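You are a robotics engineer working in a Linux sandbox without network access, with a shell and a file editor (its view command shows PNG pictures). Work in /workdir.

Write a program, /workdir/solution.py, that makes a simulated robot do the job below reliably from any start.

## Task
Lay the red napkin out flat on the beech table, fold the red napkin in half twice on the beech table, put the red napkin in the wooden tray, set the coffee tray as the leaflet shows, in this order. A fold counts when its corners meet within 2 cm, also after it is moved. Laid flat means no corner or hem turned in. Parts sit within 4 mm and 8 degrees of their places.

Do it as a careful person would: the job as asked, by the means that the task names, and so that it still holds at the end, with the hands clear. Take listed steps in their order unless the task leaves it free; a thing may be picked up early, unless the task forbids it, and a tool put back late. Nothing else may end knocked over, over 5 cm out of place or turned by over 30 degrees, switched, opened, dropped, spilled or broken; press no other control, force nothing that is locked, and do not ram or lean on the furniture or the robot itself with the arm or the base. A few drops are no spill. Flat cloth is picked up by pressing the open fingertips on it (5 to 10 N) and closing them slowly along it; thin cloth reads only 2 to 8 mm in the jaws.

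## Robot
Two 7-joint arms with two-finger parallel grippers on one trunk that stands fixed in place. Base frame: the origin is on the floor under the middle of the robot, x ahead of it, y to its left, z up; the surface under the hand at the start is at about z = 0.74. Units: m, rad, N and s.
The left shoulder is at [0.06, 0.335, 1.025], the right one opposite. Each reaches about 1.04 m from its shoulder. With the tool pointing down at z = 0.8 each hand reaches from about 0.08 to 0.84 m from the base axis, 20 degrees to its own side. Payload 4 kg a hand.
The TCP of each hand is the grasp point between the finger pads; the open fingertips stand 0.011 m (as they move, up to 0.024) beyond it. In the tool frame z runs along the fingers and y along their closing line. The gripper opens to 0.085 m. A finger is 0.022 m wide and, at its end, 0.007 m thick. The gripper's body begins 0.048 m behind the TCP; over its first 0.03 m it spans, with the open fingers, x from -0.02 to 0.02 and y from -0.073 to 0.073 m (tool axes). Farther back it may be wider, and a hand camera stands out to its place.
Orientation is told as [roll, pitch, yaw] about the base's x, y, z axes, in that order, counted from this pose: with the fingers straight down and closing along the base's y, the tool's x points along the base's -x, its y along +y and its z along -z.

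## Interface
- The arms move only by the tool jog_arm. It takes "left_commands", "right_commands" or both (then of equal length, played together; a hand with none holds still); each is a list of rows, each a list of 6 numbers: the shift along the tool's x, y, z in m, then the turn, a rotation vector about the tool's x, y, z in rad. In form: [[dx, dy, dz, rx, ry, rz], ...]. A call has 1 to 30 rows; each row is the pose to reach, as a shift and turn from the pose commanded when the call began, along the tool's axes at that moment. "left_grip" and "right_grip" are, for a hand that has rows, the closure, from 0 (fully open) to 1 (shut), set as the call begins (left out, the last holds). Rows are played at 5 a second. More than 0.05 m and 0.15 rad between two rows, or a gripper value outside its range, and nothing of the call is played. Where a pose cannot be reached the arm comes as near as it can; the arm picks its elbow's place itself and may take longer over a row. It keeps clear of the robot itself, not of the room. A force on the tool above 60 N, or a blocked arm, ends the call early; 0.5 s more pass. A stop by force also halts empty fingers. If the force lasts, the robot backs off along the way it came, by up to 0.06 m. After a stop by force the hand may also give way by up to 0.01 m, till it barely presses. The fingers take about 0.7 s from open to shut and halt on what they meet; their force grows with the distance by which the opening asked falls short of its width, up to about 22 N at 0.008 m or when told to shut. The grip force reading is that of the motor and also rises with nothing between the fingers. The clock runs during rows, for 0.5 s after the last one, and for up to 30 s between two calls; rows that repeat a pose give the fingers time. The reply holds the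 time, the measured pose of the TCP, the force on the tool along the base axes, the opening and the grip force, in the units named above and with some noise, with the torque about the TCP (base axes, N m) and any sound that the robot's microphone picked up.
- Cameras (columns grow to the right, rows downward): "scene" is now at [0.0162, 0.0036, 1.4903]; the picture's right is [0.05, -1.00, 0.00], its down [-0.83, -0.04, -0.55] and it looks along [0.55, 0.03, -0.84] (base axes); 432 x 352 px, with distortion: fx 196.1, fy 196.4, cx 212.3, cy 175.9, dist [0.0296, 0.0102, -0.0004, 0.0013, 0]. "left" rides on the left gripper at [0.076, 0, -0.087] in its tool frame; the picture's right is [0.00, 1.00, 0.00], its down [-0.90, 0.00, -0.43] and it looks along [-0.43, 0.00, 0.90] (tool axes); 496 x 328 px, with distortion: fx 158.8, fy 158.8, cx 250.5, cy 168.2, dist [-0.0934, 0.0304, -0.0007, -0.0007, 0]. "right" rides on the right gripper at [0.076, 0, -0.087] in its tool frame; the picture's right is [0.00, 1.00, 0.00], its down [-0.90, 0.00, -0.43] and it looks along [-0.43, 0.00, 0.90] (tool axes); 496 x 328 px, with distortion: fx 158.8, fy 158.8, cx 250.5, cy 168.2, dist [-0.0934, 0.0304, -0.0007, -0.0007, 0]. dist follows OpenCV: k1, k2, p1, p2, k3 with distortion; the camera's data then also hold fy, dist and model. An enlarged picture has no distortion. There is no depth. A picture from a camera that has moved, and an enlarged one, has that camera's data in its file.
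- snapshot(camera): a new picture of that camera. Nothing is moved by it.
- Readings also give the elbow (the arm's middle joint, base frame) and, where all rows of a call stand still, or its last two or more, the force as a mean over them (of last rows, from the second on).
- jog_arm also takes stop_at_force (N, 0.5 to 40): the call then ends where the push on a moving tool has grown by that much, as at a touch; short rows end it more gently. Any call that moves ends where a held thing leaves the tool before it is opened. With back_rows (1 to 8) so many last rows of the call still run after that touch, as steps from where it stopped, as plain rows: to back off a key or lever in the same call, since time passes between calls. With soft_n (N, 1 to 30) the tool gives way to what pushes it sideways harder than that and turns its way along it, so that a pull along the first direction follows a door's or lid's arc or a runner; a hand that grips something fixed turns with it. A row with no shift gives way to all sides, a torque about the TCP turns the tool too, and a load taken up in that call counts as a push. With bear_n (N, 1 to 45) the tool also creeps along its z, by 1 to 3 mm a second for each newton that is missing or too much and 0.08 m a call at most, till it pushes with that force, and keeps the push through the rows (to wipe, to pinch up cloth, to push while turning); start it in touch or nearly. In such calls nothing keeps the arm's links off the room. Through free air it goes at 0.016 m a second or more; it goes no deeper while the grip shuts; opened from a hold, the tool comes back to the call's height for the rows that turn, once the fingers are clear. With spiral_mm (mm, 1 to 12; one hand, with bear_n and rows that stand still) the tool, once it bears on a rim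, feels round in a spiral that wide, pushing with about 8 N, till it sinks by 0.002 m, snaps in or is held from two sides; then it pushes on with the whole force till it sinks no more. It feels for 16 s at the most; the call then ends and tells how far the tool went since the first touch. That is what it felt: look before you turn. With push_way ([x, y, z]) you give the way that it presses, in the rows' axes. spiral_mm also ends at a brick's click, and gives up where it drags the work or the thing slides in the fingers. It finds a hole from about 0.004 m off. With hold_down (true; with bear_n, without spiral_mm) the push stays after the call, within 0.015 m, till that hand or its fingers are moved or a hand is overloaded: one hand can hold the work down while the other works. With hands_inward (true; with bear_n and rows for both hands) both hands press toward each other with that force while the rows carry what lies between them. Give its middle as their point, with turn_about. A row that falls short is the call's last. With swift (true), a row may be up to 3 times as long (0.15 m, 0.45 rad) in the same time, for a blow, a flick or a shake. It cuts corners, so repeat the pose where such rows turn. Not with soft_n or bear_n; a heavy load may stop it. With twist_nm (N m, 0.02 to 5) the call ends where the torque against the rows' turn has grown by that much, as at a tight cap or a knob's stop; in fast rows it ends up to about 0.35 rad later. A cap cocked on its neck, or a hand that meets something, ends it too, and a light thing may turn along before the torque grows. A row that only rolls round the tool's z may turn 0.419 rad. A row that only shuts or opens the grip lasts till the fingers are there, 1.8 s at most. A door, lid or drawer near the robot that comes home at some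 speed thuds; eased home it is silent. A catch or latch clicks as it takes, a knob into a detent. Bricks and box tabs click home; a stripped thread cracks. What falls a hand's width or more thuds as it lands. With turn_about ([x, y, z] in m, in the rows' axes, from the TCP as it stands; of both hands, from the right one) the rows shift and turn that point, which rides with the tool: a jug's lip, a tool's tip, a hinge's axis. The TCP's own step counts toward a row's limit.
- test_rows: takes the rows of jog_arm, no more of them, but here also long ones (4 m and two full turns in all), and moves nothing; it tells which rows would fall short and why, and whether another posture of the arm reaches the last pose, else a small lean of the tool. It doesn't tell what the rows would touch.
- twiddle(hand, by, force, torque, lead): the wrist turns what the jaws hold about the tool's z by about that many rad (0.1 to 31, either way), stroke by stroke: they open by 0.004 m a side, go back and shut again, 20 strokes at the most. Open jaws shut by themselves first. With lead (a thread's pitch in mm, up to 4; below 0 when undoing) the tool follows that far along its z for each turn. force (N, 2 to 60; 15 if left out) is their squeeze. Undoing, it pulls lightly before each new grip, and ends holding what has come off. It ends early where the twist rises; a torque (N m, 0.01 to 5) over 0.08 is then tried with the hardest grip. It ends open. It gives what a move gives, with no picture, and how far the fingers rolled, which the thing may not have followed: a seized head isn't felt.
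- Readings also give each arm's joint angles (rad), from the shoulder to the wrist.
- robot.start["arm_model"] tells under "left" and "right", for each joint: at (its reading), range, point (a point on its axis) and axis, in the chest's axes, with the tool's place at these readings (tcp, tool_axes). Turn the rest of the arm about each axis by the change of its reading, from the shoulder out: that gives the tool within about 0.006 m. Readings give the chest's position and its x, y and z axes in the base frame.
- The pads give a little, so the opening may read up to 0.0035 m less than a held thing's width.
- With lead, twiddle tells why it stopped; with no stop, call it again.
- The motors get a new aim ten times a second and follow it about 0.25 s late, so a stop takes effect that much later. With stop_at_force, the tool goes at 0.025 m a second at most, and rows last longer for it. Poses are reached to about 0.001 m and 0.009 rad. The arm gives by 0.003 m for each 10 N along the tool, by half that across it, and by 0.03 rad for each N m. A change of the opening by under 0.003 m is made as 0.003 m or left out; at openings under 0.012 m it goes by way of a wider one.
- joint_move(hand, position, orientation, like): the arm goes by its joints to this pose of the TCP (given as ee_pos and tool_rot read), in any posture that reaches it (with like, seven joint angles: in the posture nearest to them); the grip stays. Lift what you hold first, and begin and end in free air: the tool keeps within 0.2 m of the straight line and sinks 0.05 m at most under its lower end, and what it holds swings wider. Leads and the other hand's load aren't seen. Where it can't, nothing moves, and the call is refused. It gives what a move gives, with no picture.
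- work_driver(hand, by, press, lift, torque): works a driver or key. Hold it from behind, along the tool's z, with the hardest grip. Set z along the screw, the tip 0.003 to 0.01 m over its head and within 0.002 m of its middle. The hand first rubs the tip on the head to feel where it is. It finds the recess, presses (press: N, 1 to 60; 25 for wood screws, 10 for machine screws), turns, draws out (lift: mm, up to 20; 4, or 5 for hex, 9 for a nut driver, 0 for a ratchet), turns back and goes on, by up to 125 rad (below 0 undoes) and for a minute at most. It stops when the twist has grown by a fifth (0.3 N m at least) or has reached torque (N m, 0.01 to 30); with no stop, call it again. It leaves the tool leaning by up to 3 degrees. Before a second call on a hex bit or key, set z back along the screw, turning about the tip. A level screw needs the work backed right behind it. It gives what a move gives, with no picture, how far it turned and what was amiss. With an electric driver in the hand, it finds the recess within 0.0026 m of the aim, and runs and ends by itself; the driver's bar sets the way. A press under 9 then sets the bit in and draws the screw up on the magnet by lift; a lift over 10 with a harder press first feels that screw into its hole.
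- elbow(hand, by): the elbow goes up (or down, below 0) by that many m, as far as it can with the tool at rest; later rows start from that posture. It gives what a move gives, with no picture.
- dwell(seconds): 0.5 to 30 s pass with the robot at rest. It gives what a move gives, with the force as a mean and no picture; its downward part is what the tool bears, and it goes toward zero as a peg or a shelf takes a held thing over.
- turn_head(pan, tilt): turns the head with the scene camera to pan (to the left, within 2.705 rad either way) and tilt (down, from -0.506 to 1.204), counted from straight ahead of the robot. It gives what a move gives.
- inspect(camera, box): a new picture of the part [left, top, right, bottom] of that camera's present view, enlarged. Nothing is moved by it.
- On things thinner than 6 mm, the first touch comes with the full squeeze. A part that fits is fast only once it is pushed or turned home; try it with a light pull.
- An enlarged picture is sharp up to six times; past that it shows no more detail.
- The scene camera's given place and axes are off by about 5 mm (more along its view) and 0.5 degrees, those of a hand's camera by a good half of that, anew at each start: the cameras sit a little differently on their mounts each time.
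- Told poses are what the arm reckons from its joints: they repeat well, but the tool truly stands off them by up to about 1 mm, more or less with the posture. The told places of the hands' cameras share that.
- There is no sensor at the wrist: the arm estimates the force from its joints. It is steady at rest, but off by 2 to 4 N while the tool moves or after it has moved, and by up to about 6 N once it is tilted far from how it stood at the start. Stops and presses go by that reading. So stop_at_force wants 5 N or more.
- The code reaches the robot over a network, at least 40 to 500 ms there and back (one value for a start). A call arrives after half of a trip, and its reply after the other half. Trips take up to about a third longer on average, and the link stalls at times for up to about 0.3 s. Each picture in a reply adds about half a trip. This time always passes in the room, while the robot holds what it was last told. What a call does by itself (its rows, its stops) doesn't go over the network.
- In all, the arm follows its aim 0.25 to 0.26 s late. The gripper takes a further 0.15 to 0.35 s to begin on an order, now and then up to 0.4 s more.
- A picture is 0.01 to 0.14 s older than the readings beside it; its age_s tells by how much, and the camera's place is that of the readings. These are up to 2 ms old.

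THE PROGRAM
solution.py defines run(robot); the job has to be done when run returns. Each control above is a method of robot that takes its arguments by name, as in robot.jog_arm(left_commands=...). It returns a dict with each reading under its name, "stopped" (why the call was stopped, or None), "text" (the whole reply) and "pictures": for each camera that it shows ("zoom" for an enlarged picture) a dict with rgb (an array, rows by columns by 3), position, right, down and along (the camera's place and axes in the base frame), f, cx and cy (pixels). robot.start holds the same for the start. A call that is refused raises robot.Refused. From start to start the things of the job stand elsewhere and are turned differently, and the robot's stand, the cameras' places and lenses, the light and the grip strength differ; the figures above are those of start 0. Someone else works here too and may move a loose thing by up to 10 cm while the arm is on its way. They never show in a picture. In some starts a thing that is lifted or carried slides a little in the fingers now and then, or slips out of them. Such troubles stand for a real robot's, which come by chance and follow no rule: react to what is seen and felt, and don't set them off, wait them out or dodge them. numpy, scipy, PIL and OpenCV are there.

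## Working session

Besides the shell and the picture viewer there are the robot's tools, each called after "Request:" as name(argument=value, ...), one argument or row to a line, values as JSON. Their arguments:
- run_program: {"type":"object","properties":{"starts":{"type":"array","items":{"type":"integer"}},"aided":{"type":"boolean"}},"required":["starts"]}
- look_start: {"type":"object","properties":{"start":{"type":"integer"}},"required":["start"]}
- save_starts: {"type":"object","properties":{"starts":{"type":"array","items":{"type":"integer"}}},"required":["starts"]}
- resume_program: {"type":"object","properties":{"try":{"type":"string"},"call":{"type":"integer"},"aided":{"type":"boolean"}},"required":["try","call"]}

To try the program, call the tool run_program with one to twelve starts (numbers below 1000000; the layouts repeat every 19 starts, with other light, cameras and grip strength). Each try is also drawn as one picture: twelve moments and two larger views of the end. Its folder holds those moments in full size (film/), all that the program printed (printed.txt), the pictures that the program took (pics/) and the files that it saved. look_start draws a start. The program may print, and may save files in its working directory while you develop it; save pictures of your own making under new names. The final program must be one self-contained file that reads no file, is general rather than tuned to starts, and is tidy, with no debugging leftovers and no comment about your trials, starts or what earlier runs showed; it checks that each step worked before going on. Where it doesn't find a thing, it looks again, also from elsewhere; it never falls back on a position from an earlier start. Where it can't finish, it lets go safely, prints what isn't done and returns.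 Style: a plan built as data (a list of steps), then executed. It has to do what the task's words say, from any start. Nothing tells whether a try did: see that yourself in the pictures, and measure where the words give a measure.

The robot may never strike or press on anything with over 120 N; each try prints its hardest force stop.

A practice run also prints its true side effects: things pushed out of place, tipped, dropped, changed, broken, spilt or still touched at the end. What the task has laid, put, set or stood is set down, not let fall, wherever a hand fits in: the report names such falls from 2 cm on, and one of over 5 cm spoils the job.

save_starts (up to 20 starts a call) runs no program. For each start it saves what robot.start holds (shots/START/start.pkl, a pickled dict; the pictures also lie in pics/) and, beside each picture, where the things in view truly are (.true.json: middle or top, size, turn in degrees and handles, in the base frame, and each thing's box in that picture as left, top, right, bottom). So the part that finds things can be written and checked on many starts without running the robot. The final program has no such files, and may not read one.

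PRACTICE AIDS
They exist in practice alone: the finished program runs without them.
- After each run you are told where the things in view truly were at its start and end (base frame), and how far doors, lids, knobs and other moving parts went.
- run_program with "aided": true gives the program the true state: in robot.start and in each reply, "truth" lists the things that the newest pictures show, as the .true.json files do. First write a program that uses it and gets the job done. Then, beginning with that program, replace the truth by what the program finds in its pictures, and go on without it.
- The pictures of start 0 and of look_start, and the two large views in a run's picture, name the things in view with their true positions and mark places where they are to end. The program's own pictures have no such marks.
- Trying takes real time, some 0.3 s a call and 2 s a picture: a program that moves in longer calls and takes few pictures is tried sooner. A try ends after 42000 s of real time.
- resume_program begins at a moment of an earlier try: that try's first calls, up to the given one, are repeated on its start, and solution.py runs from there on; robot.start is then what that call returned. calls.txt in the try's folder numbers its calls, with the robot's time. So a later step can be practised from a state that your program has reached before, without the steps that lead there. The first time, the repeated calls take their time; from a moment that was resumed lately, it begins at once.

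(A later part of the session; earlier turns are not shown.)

```bash
cd /workdir; wc -l src/*; cat src/10_core.py src/20_room.py
```

```text
   348 src/10_core.py
   127 src/20_room.py
   210 src/30_clothvis.py
   119 src/35_job.py
   162 src/40_handling.py
   277 src/42_flatten.py
   192 src/45_fold.py
   270 src/50_partvis.py
   442 src/55_coffee.py
    62 src/90_plan.py
  2209 total
"""Flatten, fold and put away the napkin, then set the coffee tray as its leaflet shows."""
import collections
import copy
import itertools
import re

import cv2
import numpy as np
from scipy import ndimage
from scipy.optimize import least_squares
from scipy.spatial.transform import Rotation

HANDS = ("left", "right")
SIDE = {"left": 1.0, "right": -1.0}
TABLE_Z = 0.74
FULL_GAP = 0.085
WRIST_BACK = 0.31        # from the TCP to the wrist's bend
WRIST_NEAREST = 0.262    # the elbow folds no further than this wrist-to-shoulder distance
WRIST_FARTHEST = 0.69
POSTURE = [-0.3, 0.58, -0.8, 1.45, 0.45, 1.35, 1.9]         # the joints of either arm over the table
POSTURE_PLAY = [1.3, 0.58, 1.25, 1.5, 1.5, 1.3, np.inf]
FINGERS_DOWN = np.diag([-1.0, 1.0, -1.0])
# An open finger's end and its inner edge as the hand's camera sees them: from, to, and the way off the finger.
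FINGER_EDGES = [((0.011, 0.0437, 0.008), (0.011, 0.0477, 0.008), (0, 0, 1)),
                ((-0.011, 0.0427, -0.014), (-0.011, 0.0427, 0.004), (0, -1, 0))]


class StepFailed(Exception):
    """A step that could not be brought off."""


# ---------------------------------------------------------------- geometry

def unit(angle):
    return np.array([np.cos(angle), np.sin(angle)])


def heading(v):
    return float(np.arctan2(v[1], v[0]))


def length(v):
    return np.linalg.norm(v, axis=-1)


def direction(v):
    return np.asarray(v, float) / length(v)


def turned(v, angle):
    c, s = np.cos(angle), np.sin(angle)
    return np.asarray(v, float) @ np.array([[c, s], [-s, c]])


def wrap(angle, period=2 * np.pi):
    return (angle + period / 2) % period - period / 2


def at_height(xy, z):
    xy = np.asarray(xy, float)
    return np.concatenate([xy, np.broadcast_to(z, xy.shape[:-1])[..., None]], axis=-1)


def pose(xy, z, yaw, pitch=0.0, roll=0.0):
    """A tool pose. The yaw is not wrapped: it also tells which way the wrist is wound."""
    return np.array([xy[0], xy[1], z, roll, pitch, yaw], float)


def axes_of(tool):
    """The tool's x, y and z axes, as a matrix's columns."""
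    (cr, cp, cy), (sr, sp, sy) = np.cos(tool[3:]).tolist(), np.sin(tool[3:]).tolist()
    return np.array([[-cy * cp, cy * sp * sr - sy * cr, -cy * sp * cr - sy * sr],
                     [-sy * cp, sy * sp * sr + cy * cr, cy * sr - sy * sp * cr],
                     [sp, cp * sr, -cp * cr]])


def pose_from(position, axes, near_yaw):
    angles = Rotation.from_matrix(axes @ FINGERS_DOWN).as_euler("xyz")
    return np.array([*position, *angles[:2], near_yaw + wrap(angles[2] - near_yaw)])


def shifted(tool, dz=0.0, xy=(0.0, 0.0)):
    return tool + np.array([xy[0], xy[1], dz, 0, 0, 0])


def fingertip(gap):
    """How far the fingertips stand beyond the TCP at this opening."""
    return float(np.interp(gap, [0, 0.03, 0.05, 0.07, FULL_GAP], [0.0245, 0.0235, 0.0215, 0.0165, 0.011]))


def wrist_of(tool):
    return tool[:3] - WRIST_BACK * axes_of(tool)[:, 2]


def wrist_reach(hand, tool):
    """Distance from the shoulder to the wrist."""
    return float(length(wrist_of(tool) - [0.06, 0.335 * SIDE[hand], 1.025]))


def middle_yaw(hand, xy):
    """The tool's yaw that leaves the last joint most room, with the wrist over this place."""
    bearing = np.arctan2(SIDE[hand] * xy[1] - 0.335, xy[0] - 0.06)
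    return SIDE[hand] * (2.75 + max(1.1 * bearing, -0.9))


def yaw_allowed(hand, tool):
    """Whether the last joint stays clear of its ends."""
    return abs(tool[5] - middle_yaw(hand, wrist_of(tool))) < 2.45 + 0.5 * abs(tool[3])


def beyond_reach(hand, tool):
    reach = wrist_reach(hand, tool)
    return max(WRIST_NEAREST - reach, reach - WRIST_FARTHEST, 0.0)


def leaned_into_reach(hand, tool):
    """The pose, pitched about the jaws' closing line as little as the arm's reach asks for."""
    if not beyond_reach(hand, tool):
        return tool.copy()
    options = [tool + np.array([0, 0, 0, 0, lean, 0]) for lean in sorted(np.linspace(-0.3, 0.3, 21), key=abs)]
    return min(options, key=lambda option: beyond_reach(hand, option))


def lattice(moves, reach):
    """All sums of the moves, each taken from -reach to reach times."""
    counts = np.indices([2 * reach + 1] * len(moves)).reshape(len(moves), -1).T - reach
    return counts @ moves


# ---------------------------------------------------------------- pictures

class Picture:
    """A camera picture and its projection."""

    def __init__(self, data):
        self.rgb = data["rgb"]
        self.position = np.array(data["position"], float)
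        self.axes = np.array([data["right"], data["down"], data["along"]], float)
        self.focal = np.array([data["f"], data.get("fy", data["f"])], float)
        self.centre = np.array([data["cx"], data["cy"]], float)
        self.dist = data.get("dist")

    def corrected(self, error):
        """The picture with its camera shifted and turned by this much, along the camera's own axes."""
        picture = copy.copy(self)
        picture.position = self.position + error[:3] @ self.axes
        picture.axes = Rotation.from_rotvec(error[3:]).as_matrix().T @ self.axes
        return picture

    def project(self, points):
        local = (np.asarray(points, float) - self.position) @ self.axes.T
        depth = np.maximum(local[..., 2], 1e-3)
        x, y = local[..., 0] / depth, local[..., 1] / depth
        if self.dist is not None:
            k1, k2, p1, p2, k3 = self.dist
            r = x * x + y * y
            gain = 1 + r * (k1 + r * (k2 + r * k3))
            x, y = (x * gain + 2 * p1 * x * y + p2 * (r + 2 * x * x),
                    y * gain + p1 * (r + 2 * y * y) + 2 * p2 * x * y)
        return np.stack([x, y], axis=-1) * self.focal + self.centre

    def holds(self, pixels):
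        rows, columns = self.rgb.shape[:2]
        return np.all((pixels >= 0) & (pixels <= [columns - 1, rows - 1]), axis=-1)


def sample(image, pixels):
    """The image, interpolated at an array of (column, row) places."""
    flat = np.asarray(pixels, np.float32).reshape(-1, 2)
    grid = np.concatenate([flat, np.zeros((-len(flat) % 1024, 2), np.float32)]).reshape(-1, 1024, 2)
    values = cv2.remap(image, grid, None, cv2.INTER_LINEAR, borderMode=cv2.BORDER_REPLICATE)
    return values.reshape(-1, *image.shape[2:])[:len(flat)].reshape(np.shape(pixels)[:-1] + image.shape[2:])


class TopView:
    """A picture redrawn as a map of a level plane: x runs up it and y to its left."""

    def __init__(self, picture, low, high, step=0.001, z=TABLE_Z + 0.002):
        self.high, self.step = np.array(high, float), step
        rows, columns = np.round((self.high - low) / step).astype(int)
        self.xy = self.place(np.stack(np.meshgrid(np.arange(columns), np.arange(rows)), axis=-1))
        pixels = picture.project(at_height(self.xy, z))
        self.seen = picture.holds(pixels)
        self.rgb = cv2.GaussianBlur(sample(picture.rgb, pixels).astype(np.float32), (0, 0), 0.7) + 4
        self.red = np.log(self.rgb[..., 0] / self.rgb[..., 1])
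        self.yellow = np.log(self.rgb[..., 1] / self.rgb[..., 2])

    def place(self, pixels):
        return self.high - np.asarray(pixels, float)[..., ::-1] * self.step

    def pixel(self, xy):
        return ((self.high - xy) / self.step)[..., ::-1]

    def at(self, image, xy):
        return sample(image.astype(np.float32), self.pixel(xy))


def correlation(a, b):
    a, b = np.ravel(a) - np.mean(a), np.ravel(b) - np.mean(b)
    return float(a @ b / (length(a) * length(b) + 1e-9))


# ---------------------------------------------------------------- the robot

class Rig:
    """The arms and cameras, worked by absolute poses in the base frame."""

    def __init__(self, robot):
        self.robot = robot
        self.reply = robot.start
        self.aim = {hand: pose((0, 0), 0, 0) for hand in HANDS}
        self.resync()
        self.lens = {}
        self.camera_error = {name: np.zeros(6) for name in (*HANDS, "scene")}

    def resync(self):
        for hand in HANDS:
            angles = self.reply[hand + "_joint angles"]
            bearing = np.arctan2(SIDE[hand] * self.reply[hand + "_ee_pos"][1] - 0.335,
                                 self.reply[hand + "_ee_pos"][0] - 0.06)
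            self.aim[hand][5] = SIDE[hand] * (2.9 + 1.1 * bearing - angles[6])
            self.aim[hand] = self.measured(hand)

    def measured(self, hand):
        tool = np.array(list(self.reply[hand + "_ee_pos"]) + list(self.reply[hand + "_tool_rot"]), float)
        tool[5] = self.aim[hand][5] + wrap(tool[5] - self.aim[hand][5])
        return tool

    def gap(self, hand):
        return self.reply[hand + "_finger_gap"]

    def force(self, hand):
        return np.array(self.reply[hand + "_contact_force"])

    def move(self, paths, gaps=None, speed=0.22, spin=0.7, rest=0, go_on=False, **options):
        """Lead each hand through its waypoints, in step with the other. Tells whether all rows ran.

        With go_on, the move is carried on if a held thing leaves a hand on the way.
        """
        paths = {hand: np.atleast_2d(path) for hand, path in paths.items()}
        rows = {hand: [self.aim[hand]] for hand in paths}
        for leg in range(len(next(iter(paths.values())))):
            steps = {hand: paths[hand][leg] - rows[hand][-1] for hand in paths}
            seconds = max(max(length(d[:3]) / speed, length(d[3:]) / spin) for d in steps.values())
            count = max(1, int(np.ceil(5 * seconds - 1e-6)))
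            for hand in paths:
                rows[hand] += [rows[hand][-1] + steps[hand] * (i + 1) / count for i in range(count)]
        rows = {hand: np.array(r[1:] + r[-1:] * rest) for hand, r in rows.items()}
        if speed > 0.24 or spin > 0.72:
            options["swift"] = True
        while len(next(iter(rows.values()))):
            count = min(self._rows_that_fit(hand, r) for hand, r in rows.items())
            if not self._play({hand: r[:count] for hand, r in rows.items()}, gaps or {}, options):
                lost = re.search(r"row (\d+).*left the tool", self.reply["stopped"] or "")
                if not (lost and go_on):
                    return False
                left_over = {hand: r[min(int(lost[1]), len(r) - 1):] for hand, r in rows.items()}
                return self.move(left_over, None, speed, spin, go_on=True, **options)
            rows, gaps = {hand: r[count:] for hand, r in rows.items()}, None
        return True

    def _rows_that_fit(self, hand, rows):
        too_far = np.flatnonzero(length(rows[:30, 3:] - self.aim[hand][3:]) > 3.0)
        return too_far[0] if len(too_far) else min(30, len(rows))

    def _play(self, rows, gaps, options):
        call = dict(options)
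        for hand, tools in rows.items():
            origin, frame = self.aim[hand][:3], axes_of(self.aim[hand])
            call[hand + "_commands"] = [
                [*map(float, (tool[:3] - origin) @ frame),
                 *map(float, Rotation.from_matrix(frame.T @ axes_of(tool)).as_rotvec())] for tool in tools]
            if hand in gaps:
                call[hand + "_grip"] = float(np.clip(1 - gaps[hand] / FULL_GAP, 0, 1))
        self.reply = self.robot.jog_arm(**call)
        cut_short = bool(self.reply["stopped"]) or "out of reach" in self.reply["text"]
        for hand, tools in rows.items():
            self.aim[hand] = tools[-1].copy()
            off = self.measured(hand) - self.aim[hand]
            if cut_short or "bear_n" in options or length(off[:3]) > 0.004 or length(off[3:]) > 0.03:
                self.aim[hand] = self.measured(hand)
        return not cut_short

    def dash(self, paths, gaps=None):
        """A quick move of empty hands through free air."""
        return self.move(paths, gaps, speed=0.5, spin=2.0, rest=1, go_on=True)

    def stay(self, hands, gap=None, rows=1, **options):
        """Stand still, to work the fingers or to press."""
        gaps = None if gap is None else dict.fromkeys(hands, gap)
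        return self.move({hand: self.aim[hand] for hand in hands}, gaps, rest=rows - 1, **options)

    def wound_up(self, hand):
        """Whether the arm has strayed into a posture that leaves its joints little room."""
        return np.any(np.abs(np.subtract(self.reply[hand + "_joint angles"], POSTURE)) > POSTURE_PLAY)

    def repose(self, hand, tool):
        """Go by the joints to this pose, in the arm's usual posture. Tells whether there was a way."""
        try:
            self.reply = self.robot.joint_move(hand=hand, position=[float(v) for v in tool[:3]],
                                               orientation=[float(wrap(v)) for v in tool[3:]], like=POSTURE)
        except self.robot.Refused:
            return False
        self.resync()
        return True

    def snapshot(self, camera):
        picture = Picture(self.robot.snapshot(camera=camera)["pictures"][camera]).corrected(self.camera_error[camera])
        self.lens[camera] = picture, self._mount(camera)
        return picture

    def _mount(self, camera):
        tool = self.measured(camera) if camera in HANDS else np.zeros(6)
        return tool[:3], axes_of(tool)

    def enlarge(self, camera, points):
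        """An enlarged picture that holds these points."""
        if camera not in self.lens:
            self.snapshot(camera)
        lens, (origin_then, axes_then) = self.lens[camera]
        origin, axes = self._mount(camera)
        pixels = lens.project(origin_then + (points - origin) @ axes @ axes_then.T)
        size = np.array(lens.rgb.shape[1::-1])
        low = np.clip(np.floor(pixels.min(axis=0)) - 2, 0, size - 20)
        high = np.clip(np.ceil(pixels.max(axis=0)) + 2, low + 20, size)
        reply = self.robot.inspect(camera=camera, box=[int(v) for v in (*low, *high)])
        return Picture(reply["pictures"]["zoom"]).corrected(self.camera_error[camera])

    def gauge_by_fingers(self, hand):
        """Learn how a hand's camera sits on its mount from where it shows the open fingers' edges."""
        picture, tool = self.snapshot(hand), self.measured(hand)
        red = np.log(cv2.GaussianBlur(picture.rgb[..., 0].astype(np.float32), (0, 0), 0.6) + 40)
        edges = [(np.linspace(first, last, 6) * (1, side, 1), 0.0008 * np.array(outward) * (1, side, 1))
                 for first, last, outward in FINGER_EDGES for side in (1, -1)]
        inner, outer = (tool[:3] + np.concatenate([points + sense * outward for points, outward in edges]) @ axes_of(tool).T
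                        for sense in (-1, 1))
        error = np.zeros(3)
        for step, reach in ((0.001, 12), (0.00025, 4)):
            errors = error + lattice(np.eye(3) * step, reach)
            dark, light = (sample(red, picture.project(points - (errors @ picture.axes)[:, None]))
                           for points in (inner, outer))
            scores = np.sqrt(np.maximum(light - dark, 0)).mean(axis=1)
            error = errors[np.argmax(scores)]
        if scores.max() > 0.5 and length(error[:2]) < 0.008:
            self.camera_error[hand][:3] += error

    def level_head(self):
        self.reply = self.robot.turn_head(pan=0.0, tilt=1.0)


# ---------------------------------------------------------------- seeing the table

class Box:
    """A rectangle on the table. Its yaw is the heading of its first side."""

    def __init__(self, centre, yaw, size):
        self.centre, self.yaw, self.size = np.array(centre, float), float(yaw), np.array(size, float)

    def place(self, local):
        return self.centre + turned(local, self.yaw)

    def local(self, xy):
        return turned(xy - self.centre, -self.yaw)

    def corners(self):
        return self.place(self.size / 2 * [(1, 1), (-1, 1), (-1, -1), (1, -1)])

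    def outside_by(self, xy):
        return np.max(np.abs(self.local(xy)) - self.size / 2, axis=-1)


def best_box(view, feature, size, yaws, front_only=False):
    """The rectangle of this size in which the feature most exceeds that of its surround, and by how much."""
    reach = int((length(size) / 2 + 0.03) / view.step)
    offsets = -np.moveaxis(np.mgrid[-reach:reach + 1, -reach:reach + 1], 0, -1) * view.step
    found = []
    for yaw in yaws:
        shape = Box((0, 0), yaw, size)
        outside = shape.outside_by(offsets)
        inner = np.clip(0.5 - outside / view.step, 0, 1) * (1 + 2 * (outside > -0.02))
        outer = np.clip(0.5 + outside / view.step, 0, 1) * (outside < 0.02)
        if front_only:
            outer *= shape.local(offsets)[..., 1] < 0
        kernel = inner / inner.sum() - outer / outer.sum()
        response = cv2.filter2D(feature.astype(np.float32), -1, kernel.astype(np.float32),
                                borderType=cv2.BORDER_CONSTANT)
        _, score, _, pixel = cv2.minMaxLoc(response)
        found.append((score, Box(view.place(pixel), yaw, size)))
    return max(found, key=lambda option: option[0])


def first_fall(places, profile, by):
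    """The first of the places at which the profile has dropped by so much within three steps."""
    return float(places[3 + np.argmax(np.append(profile[:-4] - profile[3:-1], np.inf) > by)])


def tones(view, wood):
    """How much redder, yellower and lighter than the bare wood each place is."""
    return [channel - np.median(channel[wood & view.seen])
            for channel in (view.red, view.yellow, np.log(view.rgb[..., 1]))]


# For each thing: the size and the height of its outline, and its colour as a function of the tones.
OUTLINES = {
    "crockery tray": ((0.27, 0.19), 0.006, lambda red, yellow, light: (-red - 0.2) / 0.15 * (light < 0.3)),
    "wooden tray": ((0.245, 0.245), 0.018,
                    lambda red, yellow, light: (red - 0.3 * np.clip(light, -0.5, 0.5) - 0.04) / 0.2 * (yellow > -0.05)),
    "leaflet": ((0.42, 0.02), 0.005, lambda red, yellow, light: (-yellow - 0.08) / 0.1 * np.clip(light / 0.2, 0, 1)),
    "coffee tray": ((0.25, 0.15), 0.007,
                    lambda red, yellow, light: np.maximum((yellow - 0.03) / 0.2, (light - 0.3) / 0.15)),
}


class Room:
    """Where the table's edges, the three trays and the leaflet are."""

    def __init__(self, picture):
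        low, high = (0.1, -0.8), (0.9, 0.72)
        view = TopView(picture, low, high, 0.004, TABLE_Z)
        x, y = view.xy[..., 0], view.xy[..., 1]
        middle = (x > 0.28) & (x < 0.62) & (np.abs(y) < 0.55)
        _, yellow, light = tones(view, middle)
        near, aside = x[:, 0] < 0.33, y[0] > 0.4
        self.front = first_fall(x[near, 0], np.median(light[near][:, np.abs(y[0]) < 0.5], axis=1), 0.22) + 0.006
        tint = np.median(yellow[(x[:, 0] > 0.4) & (x[:, 0] < 0.9)][:, aside], axis=0)
        self.left = first_fall(y[0, aside][::-1], tint[::-1], 0.12) - 0.004
        self.things = {}
        for name, (_, height, _) in OUTLINES.items():
            view = TopView(picture, low, high, 0.004, TABLE_Z + height)
            if not self._find(name, view, middle, np.radians(np.arange(-134, -45, 2))):
                raise StepFailed(f"the {name} is not to be seen")

    def _find(self, name, view, wood, yaws):
        size, _, colour = OUTLINES[name]
        free = view.seen & self.on_table(view.xy, -0.02) & (self.clearance(view.xy, but=name) > -0.005)
        if name == "leaflet":
            free &= (view.xy[..., 0] > self.front + 0.2) & (np.abs(view.xy[..., 1]) < 0.5)
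        elif "leaflet" in self.things:
            free &= view.xy[..., 0] < self.back(view.xy[..., 1])
        feature = np.clip(colour(*tones(view, wood)), 0, 1) * free
        score, box = best_box(view, feature, np.array(size), yaws, front_only=name == "leaflet")
        if score > 0.25:
            self.things[name] = Box(box.place((0, 0.09)), box.yaw, (0.42, 0.2)) if name == "leaflet" else box
        return score > 0.25

    def find_again(self, name, picture):
        """Bring a tray's place up to date from a nearer picture. Tells whether it shows there."""
        box = self.things[name]
        view = TopView(picture, box.centre - 0.3, box.centre + 0.3, 0.0025, TABLE_Z + OUTLINES[name][1])
        wood = self.on_table(view.xy) & (self.clearance(view.xy) > 0.01)
        return self._find(name, view, wood, box.yaw + np.radians(np.arange(-30, 31, 1.5)))

    def shift(self, offset):
        self.front, self.left = self.front + offset[0], self.left + offset[1]
        for box in self.things.values():
            box.centre += offset

    def on_table(self, xy, margin=0.0):
        return (xy[..., 0] > self.front + margin) & (xy[..., 1] < self.left - margin)

    def clearance(self, xy, but=None):
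        """How far these points are from the trays and the leaflet."""
        return np.min([np.ones(np.shape(xy)[:-1])]
                      + [box.outside_by(xy) for name, box in self.things.items() if name != but], axis=0)

    def free_sides(self):
        """The least and the greatest y of the free strip between the trays."""
        return (max(self.things[name].corners()[:, 1].max() for name in ("coffee tray", "crockery tray")),
                self.things["wooden tray"].corners()[:, 1].min())

    def back(self, y):
        """The x of the leaflet's foot line at this y."""
        leaflet = self.things["leaflet"]
        foot = leaflet.place((0, -0.1))
        return foot[0] + (y - foot[1]) / np.tan(leaflet.yaw)
```

```bash
cd /workdir; cat src/30_clothvis.py src/35_job.py
```

```text
# ---------------------------------------------------------------- seeing the napkin

NAPKIN = 0.295
CHECK_PERIOD = 0.03425
STRIPE_WIDTH = 0.0145
FIRST_STRIPE = (0.006, 0.020)   # from a hem to the middle of its first red stripe: two hems of each kind


def stripes(distance, first):
    off = np.abs(wrap(distance - first, CHECK_PERIOD))
    return np.clip((STRIPE_WIDTH / 2 - off) / 0.004 + 0.5, 0, 1)


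def gingham(across, along):
    """Redness of the check pattern where these two stripe profiles cross."""
    return (0.17 * np.add.outer(across, along) + 0.34 * np.outer(across, along)).astype(np.float32)


def cloth_tones(view):
    """The redness that shows the checks, and the tint that tells wood from cloth."""
    return (1 - np.exp(-view.red)).astype(np.float32), np.clip(view.yellow - 0.2 * view.red, -0.4, 0.8).astype(np.float32)


class Corner:
    """A true corner of the napkin, lying open on the table."""

    def __init__(self, xy, legs, kinds, score, index):
        self.xy, self.legs, self.score, self.index = xy, legs, score, index
        self.parity = sum(kinds) % 2    # neighbouring corners differ in this


class Cloth:
    """The napkin's outline in a top view, with the hems and corners that its pattern confirms."""

    def __init__(self, view, allowed, tint_play=np.inf):
        self.view = view
        self.usable = usable = view.seen & allowed
        self.redness, tint = cloth_tones(view)
        wood = (tint > np.percentile(tint[usable], 90) - 0.13) & usable
        wood_tint, wood_red = np.median(tint[wood]), np.median(view.red[wood])
        bright = view.rgb[..., 0] > 0.3 * np.median(view.rgb[..., 0][wood])
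        checks = (view.red > wood_red + 0.4) & (tint < wood_tint - 0.1) & bright & usable
        whites = ndimage.maximum_filter(checks, 25) & (view.red < wood_red) & bright
        white_tint, pink_tint = np.percentile(tint[whites], (25, 75)) if whites.any() else (-1.0, -1.0)
        limit = min(wood_tint - np.clip(0.55 * (wood_tint - white_tint), 0.05, 0.125), pink_tint + tint_play)
        mask = (tint < limit) & (view.red > min(wood_red - 0.55, -0.1)) & bright & usable
        mask = ndimage.binary_opening(mask | checks, np.ones((3, 3)))
        labels, count = ndimage.label(mask)
        votes = np.bincount(labels[checks], minlength=count + 1)
        votes[0] = 0
        self.found = votes.max() * view.step ** 2 > 4e-5
        if not self.found:
            return
        self.mask = ndimage.binary_fill_holes(labels == votes.argmax())
        self.area = self.mask.sum() * view.step ** 2
        self.middle = view.xy[self.mask].mean(axis=0)
        self._trace_outline()
        self.hem = self._hem_scores() > 0.72
        self.corners = self._find_corners()

    def _trace_outline(self):
        """Outline points 1 mm apart, counterclockwise, with their inward normals."""
        contours = cv2.findContours(self.mask.astype(np.uint8), cv2.RETR_EXTERNAL, cv2.CHAIN_APPROX_NONE)[0]
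        points = self.view.place(max(contours, key=len)[:, 0])
        points = ndimage.gaussian_filter1d(points, 1.0, axis=0, mode="wrap")
        if cv2.contourArea(points.astype(np.float32), True) < 0:
            points = points[::-1]
        points = np.vstack([points, points[:1]])
        run = np.concatenate([[0], np.cumsum(length(np.diff(points, axis=0)))])
        even = np.arange(0, run[-1], 0.001)
        self.outline = np.stack([np.interp(even, run, points[:, k]) for k in (0, 1)], axis=1)
        tangent = ndimage.gaussian_filter1d(self.outline, 6, axis=0, order=1, mode="wrap")
        self.normal = turned(tangent / length(tangent)[:, None], np.pi / 2)
        self.cut = self.view.at(ndimage.binary_erosion(self.usable, iterations=3), self.outline) < 0.5

    def _hem_scores(self):
        """For each outline point, how well the pattern beside it fits a hem rather than a fold."""
        depth, along = np.arange(2, 31) * 0.001, np.arange(-18, 19) * 0.001
        strip = self.view.at(self.redness, self.outline[:, None] + self.normal[:, None] * depth[:, None])
        strip = np.pad(strip, ((18, 18), (0, 0)), mode="wrap")
        scores = [cv2.matchTemplate(strip, gingham(stripes(along, phase), stripes(depth, first)),
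                                    cv2.TM_CCOEFF_NORMED)[:, 0]
                  for first in FIRST_STRIPE for phase in np.arange(16) * CHECK_PERIOD / 16]
        return np.where(self.cut, 0, np.max(scores, axis=0))

    def _find_corners(self):
        outline, count = self.outline, len(self.outline)
        ahead, behind = np.roll(outline, -15, axis=0) - outline, np.roll(outline, 15, axis=0) - outline
        angle = (np.arctan2(behind[:, 1], behind[:, 0]) - np.arctan2(ahead[:, 1], ahead[:, 0])) % (2 * np.pi)
        sharpest = (angle == ndimage.minimum_filter1d(angle, 21, mode="wrap")) & (angle < 2.2) & ~self.cut
        depth = np.arange(2, 36) * 0.001
        corners = []
        for index in np.flatnonzero(sharpest):
            legs = []
            for sense in (1, -1):
                points = outline[(index + sense * np.arange(4, 28)) % count]
                axis = np.linalg.svd(points - points.mean(axis=0), full_matrices=False)[2][0]
                legs.append((points.mean(axis=0), axis * np.sign(axis @ (points[-1] - points[0]))))
            (a, u), (b, v) = legs
            if abs(u @ v) > 0.55:
                continue
            xy = a + u * np.linalg.solve(np.column_stack([u, -v]), b - a)[0]
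            if length(xy - outline[index]) > 0.006:
                continue
            patch = self.view.at(self.redness, xy + depth[:, None, None] * u + depth[None, :, None] * v)
            score, kinds = max(
                (correlation(patch, gingham(stripes(depth, FIRST_STRIPE[i]), stripes(depth, FIRST_STRIPE[j]))), (i, j))
                for i in (0, 1) for j in (0, 1))
            if score > 0.72:
                corners.append(Corner(xy, (u, v), kinds, score, index))
        return corners

    def hem_runs(self):
        """Stretches of the outline that are one hem, as (first index, number of points)."""
        count = len(self.outline)
        hem = ndimage.minimum_filter1d(ndimage.maximum_filter1d(self.hem, 25, mode="wrap"), 25, mode="wrap")
        for corner in self.corners:
            hem[(corner.index + np.arange(-30, 31)) % count] = True
        bend = np.sum(np.roll(self.normal, 9, axis=0) * np.roll(self.normal, -9, axis=0), axis=1)
        for corner in self.corners:
            bend[(corner.index + np.arange(-22, 23)) % count] = 1
        hem &= bend > 0.8
        hem[[corner.index for corner in self.corners]] = False
        starts = np.flatnonzero(hem & ~np.roll(hem, 1))
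        return [(int(first), int(np.argmin(np.roll(hem, -first)))) for first in starts]

    def weave_at(self, xy):
        """The heading of the checks about these places, to within a quarter turn."""
        down, right = np.gradient(cv2.GaussianBlur(self.redness, (0, 0), 1.5))
        slope = down + 1j * right
        votes = slope ** 4 / (np.abs(slope) ** 2 + 1e-9) * ndimage.binary_erosion(self.mask, iterations=4)
        real, imaginary = (self.view.at(cv2.GaussianBlur(part, (0, 0), 12), xy) for part in (votes.real, votes.imag))
        return np.arctan2(imaginary, real) / 4

    def quadrangle(self):
        """The outline's four outermost points: far left, near left, near right and far right."""
        yaw = wrap(np.radians(cv2.minAreaRect((1000 * self.outline).astype(np.float32))[2]), np.pi / 2)
        return self.outline[np.argmax(self.outline @ unit(yaw + np.pi / 4 + np.pi / 2 * np.arange(4)), axis=0)]

    def frame(self):
        """Where the lines through the outline's four sides meet: the corners, as they would be if none were turned in."""
        ends = np.roll(self.quadrangle(), -1, axis=0)
        lines = []
        for first, last in zip(self.quadrangle(), ends):
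            along, aside = turned(self.outline - first, -heading(last - first)).T
            on_side = (np.abs(along / length(last - first) - 0.5) < 0.42) & (np.abs(aside) < 0.04)
            if on_side.sum() < 10:
                return self.quadrangle()
            vx, vy, x, y = cv2.fitLine((1000 * self.outline[on_side]).astype(np.float32), cv2.DIST_L1, 0, 0.01, 0.01).ravel()
            lines.append((-vy, vx, (vx * y - vy * x) / 1000))
        pairs = np.stack([lines, np.roll(lines, 1, axis=0)], axis=1).astype(float)
        return np.array([np.linalg.lstsq(pair[:, :2], pair[:, 2], rcond=None)[0] for pair in pairs])

    def sides(self):
        """The lengths of the frame's left, near, right and far sides."""
        corners = self.frame()
        return length(np.roll(corners, -1, axis=0) - corners)

    def bulge(self):
        """How far the outline strays from the frame."""
        polygon = (1000 * self.frame()).astype(np.float32)
        return max(abs(cv2.pointPolygonTest(polygon, point, True)) for point in (1000 * self.outline[::4]).tolist()) / 1000

    def blunted(self):
        """By how much the outline falls short of each corner of the frame."""
        corners = self.frame()
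        outward = corners - corners.mean(axis=0)
        outward /= length(outward)[:, None]
        return np.sum(corners * outward, axis=1) - (self.outline @ outward.T).max(axis=0)

    def edge_towards(self, xy, way):
        """Where a line from this place in this direction leaves the cloth."""
        ahead, aside = turned(self.outline - xy, -heading(way)).T
        return xy + way * ahead[np.abs(aside) < max(0.01, 2 * np.abs(aside).min())].max()

    def shift_to(self, view, xy):
        """How far the part about this place lies elsewhere in another top view, and how alike the two are."""
        patch = xy - np.moveaxis(np.mgrid[-40:41, -40:41], 0, -1) * view.step
        level = self.view.at(ndimage.binary_erosion(self.usable, iterations=6), patch).round()
        likeness = sum(weight * cv2.matchTemplate(theirs, self.view.at(ours, patch), cv2.TM_CCOEFF_NORMED, mask=level)
                       for weight, ours, theirs in zip((0.3, 0.7), cloth_tones(self.view), cloth_tones(view)))
        likeness = np.nan_to_num(likeness, posinf=0.0, neginf=0.0)
        shifts = view.xy[40:-40, 40:-40] - xy
        best = np.unravel_index(np.argmax(likeness - 2 * (length(shifts) > CHECK_PERIOD / 2)), likeness.shape)
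        return shifts[best], float(likeness[best])

    def first_stripe(self, edge, inward, depth):
        """How far in from this point the red stripes begin, to within a period, going by the checks at this depth."""
        steps = np.linspace(-CHECK_PERIOD, CHECK_PERIOD, 64, endpoint=False)
        patch = edge + (depth + steps)[:, None, None] * inward + 0.5 * steps[:, None] * turned(inward, np.pi / 2)
        wave = self.view.at(self.redness, patch).mean(axis=1) @ np.exp(2j * np.pi * (depth + steps) / CHECK_PERIOD)
        return float(np.angle(wave)) * CHECK_PERIOD / (2 * np.pi)

    def frame_corner(self, number):
        """This corner of the frame, and the directions of its two sides."""
        corner, after, _, before = np.roll(self.frame(), -number, axis=0)
        return corner, np.array([direction(after - corner), direction(before - corner)])

    def corner_stripes(self, number):
        """How far from this corner of the frame the red stripes begin, along each of its two sides."""
        corner, legs = self.frame_corner(number)
        return np.array([self.first_stripe(corner + 0.04 * across, along, 0.04) for along, across in (legs, legs[::-1])])

    def evenness(self, number):
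        """How well the checks near this corner of the frame fit those of one smooth layer."""
        (corner, legs), depth = self.frame_corner(number), np.arange(20, 72) * 0.001
        patch = self.view.at(self.redness, corner + depth[:, None, None] * legs[0] + depth[None, :, None] * legs[1])
        return correlation(patch, gingham(*(stripes(depth, first) for first in self.corner_stripes(number))))


# ---------------------------------------------------------------- getting ready, and the wooden tray

PARKED = {"left": pose((0.42, 0.40), 1.03, np.pi / 2), "right": pose((0.42, -0.42), 1.03, -np.pi / 2)}
RIM_MIDDLE = 0.1165      # from the wooden tray's centre
STRIP_WIDTH = 0.50       # the free strip wanted for spreading the napkin
NAPKIN_SECONDS = 1500    # after this long the napkin is not laid out anew


def way_to_park(hand, tool):
    """Up first, and apart from the other hand before turning."""
    lifted = pose(tool[:2], max(tool[2], 0.90), tool[5])
    return [lifted, pose(0.65 * tool[:2] + 0.35 * PARKED[hand][:2], max(tool[2], 0.96), tool[5]), PARKED[hand]]


class Job:
    """The robot and what it knows of the table."""

    def __init__(self, robot):
        self.rig = Rig(robot)
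        self.room = None
        self.tray_shift = np.zeros(2)    # how far the robot itself has slid the wooden tray
        self.misses = 0                  # pinches in a row that did not get the napkin
        self.top_stripes = None          # where the stripes begin at the corner that the folds bring to the top
        self.chance = np.random.default_rng(0)
        self.parts = {}
        self.parts_set = []

    def park(self, hands=HANDS):
        """Raise these hands and take them to the sides, out of the scene camera's view and of each other's way."""
        rig = self.rig
        for _ in range(3):
            away = [hand for hand in hands if length(rig.aim[hand][:3] - PARKED[hand][:3]) > 0.03]
            if away:
                rig.dash({hand: way_to_park(hand, rig.aim[hand]) for hand in away})
            astray = [hand for hand in away if rig.wound_up(hand) or length(rig.aim[hand] - PARKED[hand]) > 0.1]
            if all([rig.repose(hand, shifted(PARKED[hand], 0.02)) for hand in astray]):
                return

    def patience(self):
        """The part of the time for the napkin that is still left."""
        return 1 - self.rig.reply["time"] / NAPKIN_SECONDS

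    def strip_middle(self):
        """The y at which the napkin is laid out."""
        right, left = self.room.free_sides()
        return float(np.clip(0.0, right + 0.21, max(left - 0.21, right + 0.21)))


def survey(job):
    """Bring the arms into their usual posture and find the things on the table."""
    rig = job.rig
    for hand in HANDS:
        if rig.wound_up(hand) or rig.reply[hand + "_joint angles"][6] < 0.9:
            rig.repose(hand, pose((0.45, 0.27 * SIDE[hand]), 1.05, 0.0))
    rig.level_head()
    rig.dash({"left": pose((0.42, 0.40), 1.08, np.pi / 2), "right": pose((0.42, -0.45), 1.08, -np.pi / 2)})
    for hand in HANDS:
        rig.gauge_by_fingers(hand)
    scene = rig.snapshot("scene")
    job.room = room = Room(scene)
    from_afar = room.things["wooden tray"]
    near = look_at_wooden_tray(job)
    offset = near.centre - from_afar.centre
    if length(offset) < 0.035:
        room.things["wooden tray"] = from_afar
        room.shift(offset)
        rig.camera_error["scene"][:3] = scene.axes @ at_height(offset, 0.0)
    room.things["wooden tray"] = near


def look_at_wooden_tray(job):
    for height in (1.06, 1.11):
        job.rig.dash({"left": pose(job.room.things["wooden tray"].centre + (0, 0.06), height, np.pi / 2)})
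        if job.room.find_again("wooden tray", job.rig.snapshot("left")):
            return job.room.things["wooden tray"]
    raise StepFailed("the wooden tray is not to be seen")


def slide_wooden_tray(job, shift):
    """Take the tray by the middle of its left rim and slide it, till it has been slid by this much in all."""
    rig, room = job.rig, job.room
    for _ in range(6):
        tray = room.things["wooden tray"]
        if length(shift - job.tray_shift) < 0.012:
            return
        outward = np.pi / 2 + wrap(tray.yaw, np.pi / 2)
        grip = pose(tray.centre + RIM_MIDDLE * unit(outward), 0.780, outward + np.pi / 2)
        rig.dash({"left": shifted(grip, 0.25)}, {"left": 0.045})
        if not room.find_again("wooden tray", rig.snapshot("left")):
            look_at_wooden_tray(job)
        if length(room.things["wooden tray"].centre - tray.centre) > 0.012:
            continue
        rig.move({"left": shifted(grip, 0.03)}, rest=1)
        if rig.move({"left": grip}, speed=0.025, stop_at_force=8):
            rig.stay(["left"], gap=0.0)
            if 0.002 < rig.gap("left") < 0.02:
                rig.move({"left": shifted(grip, xy=shift - job.tray_shift)}, speed=0.15, rest=1)
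                way = rig.aim["left"][:2] - grip[:2]
                job.tray_shift += way
                room.things["wooden tray"] = Box(tray.centre + way, tray.yaw, tray.size)
            rig.stay(["left"], gap=0.04)
        rig.move({"left": shifted(rig.aim["left"], 0.08)}, go_on=True)
        look_at_wooden_tray(job)
    raise StepFailed("the wooden tray would not slide")


def make_room(job):
    """Slide the wooden tray aside, as far as spreading the napkin needs."""
    room = job.room
    right, left = room.free_sides()
    way = min(STRIP_WIDTH - (left - right), room.left - 0.01 - room.things["wooden tray"].corners()[:, 1].max())
    if way > 0.03:
        slide_wooden_tray(job, job.tray_shift + (0, way))


def return_wooden_tray(job):
    slide_wooden_tray(job, np.zeros(2))
```

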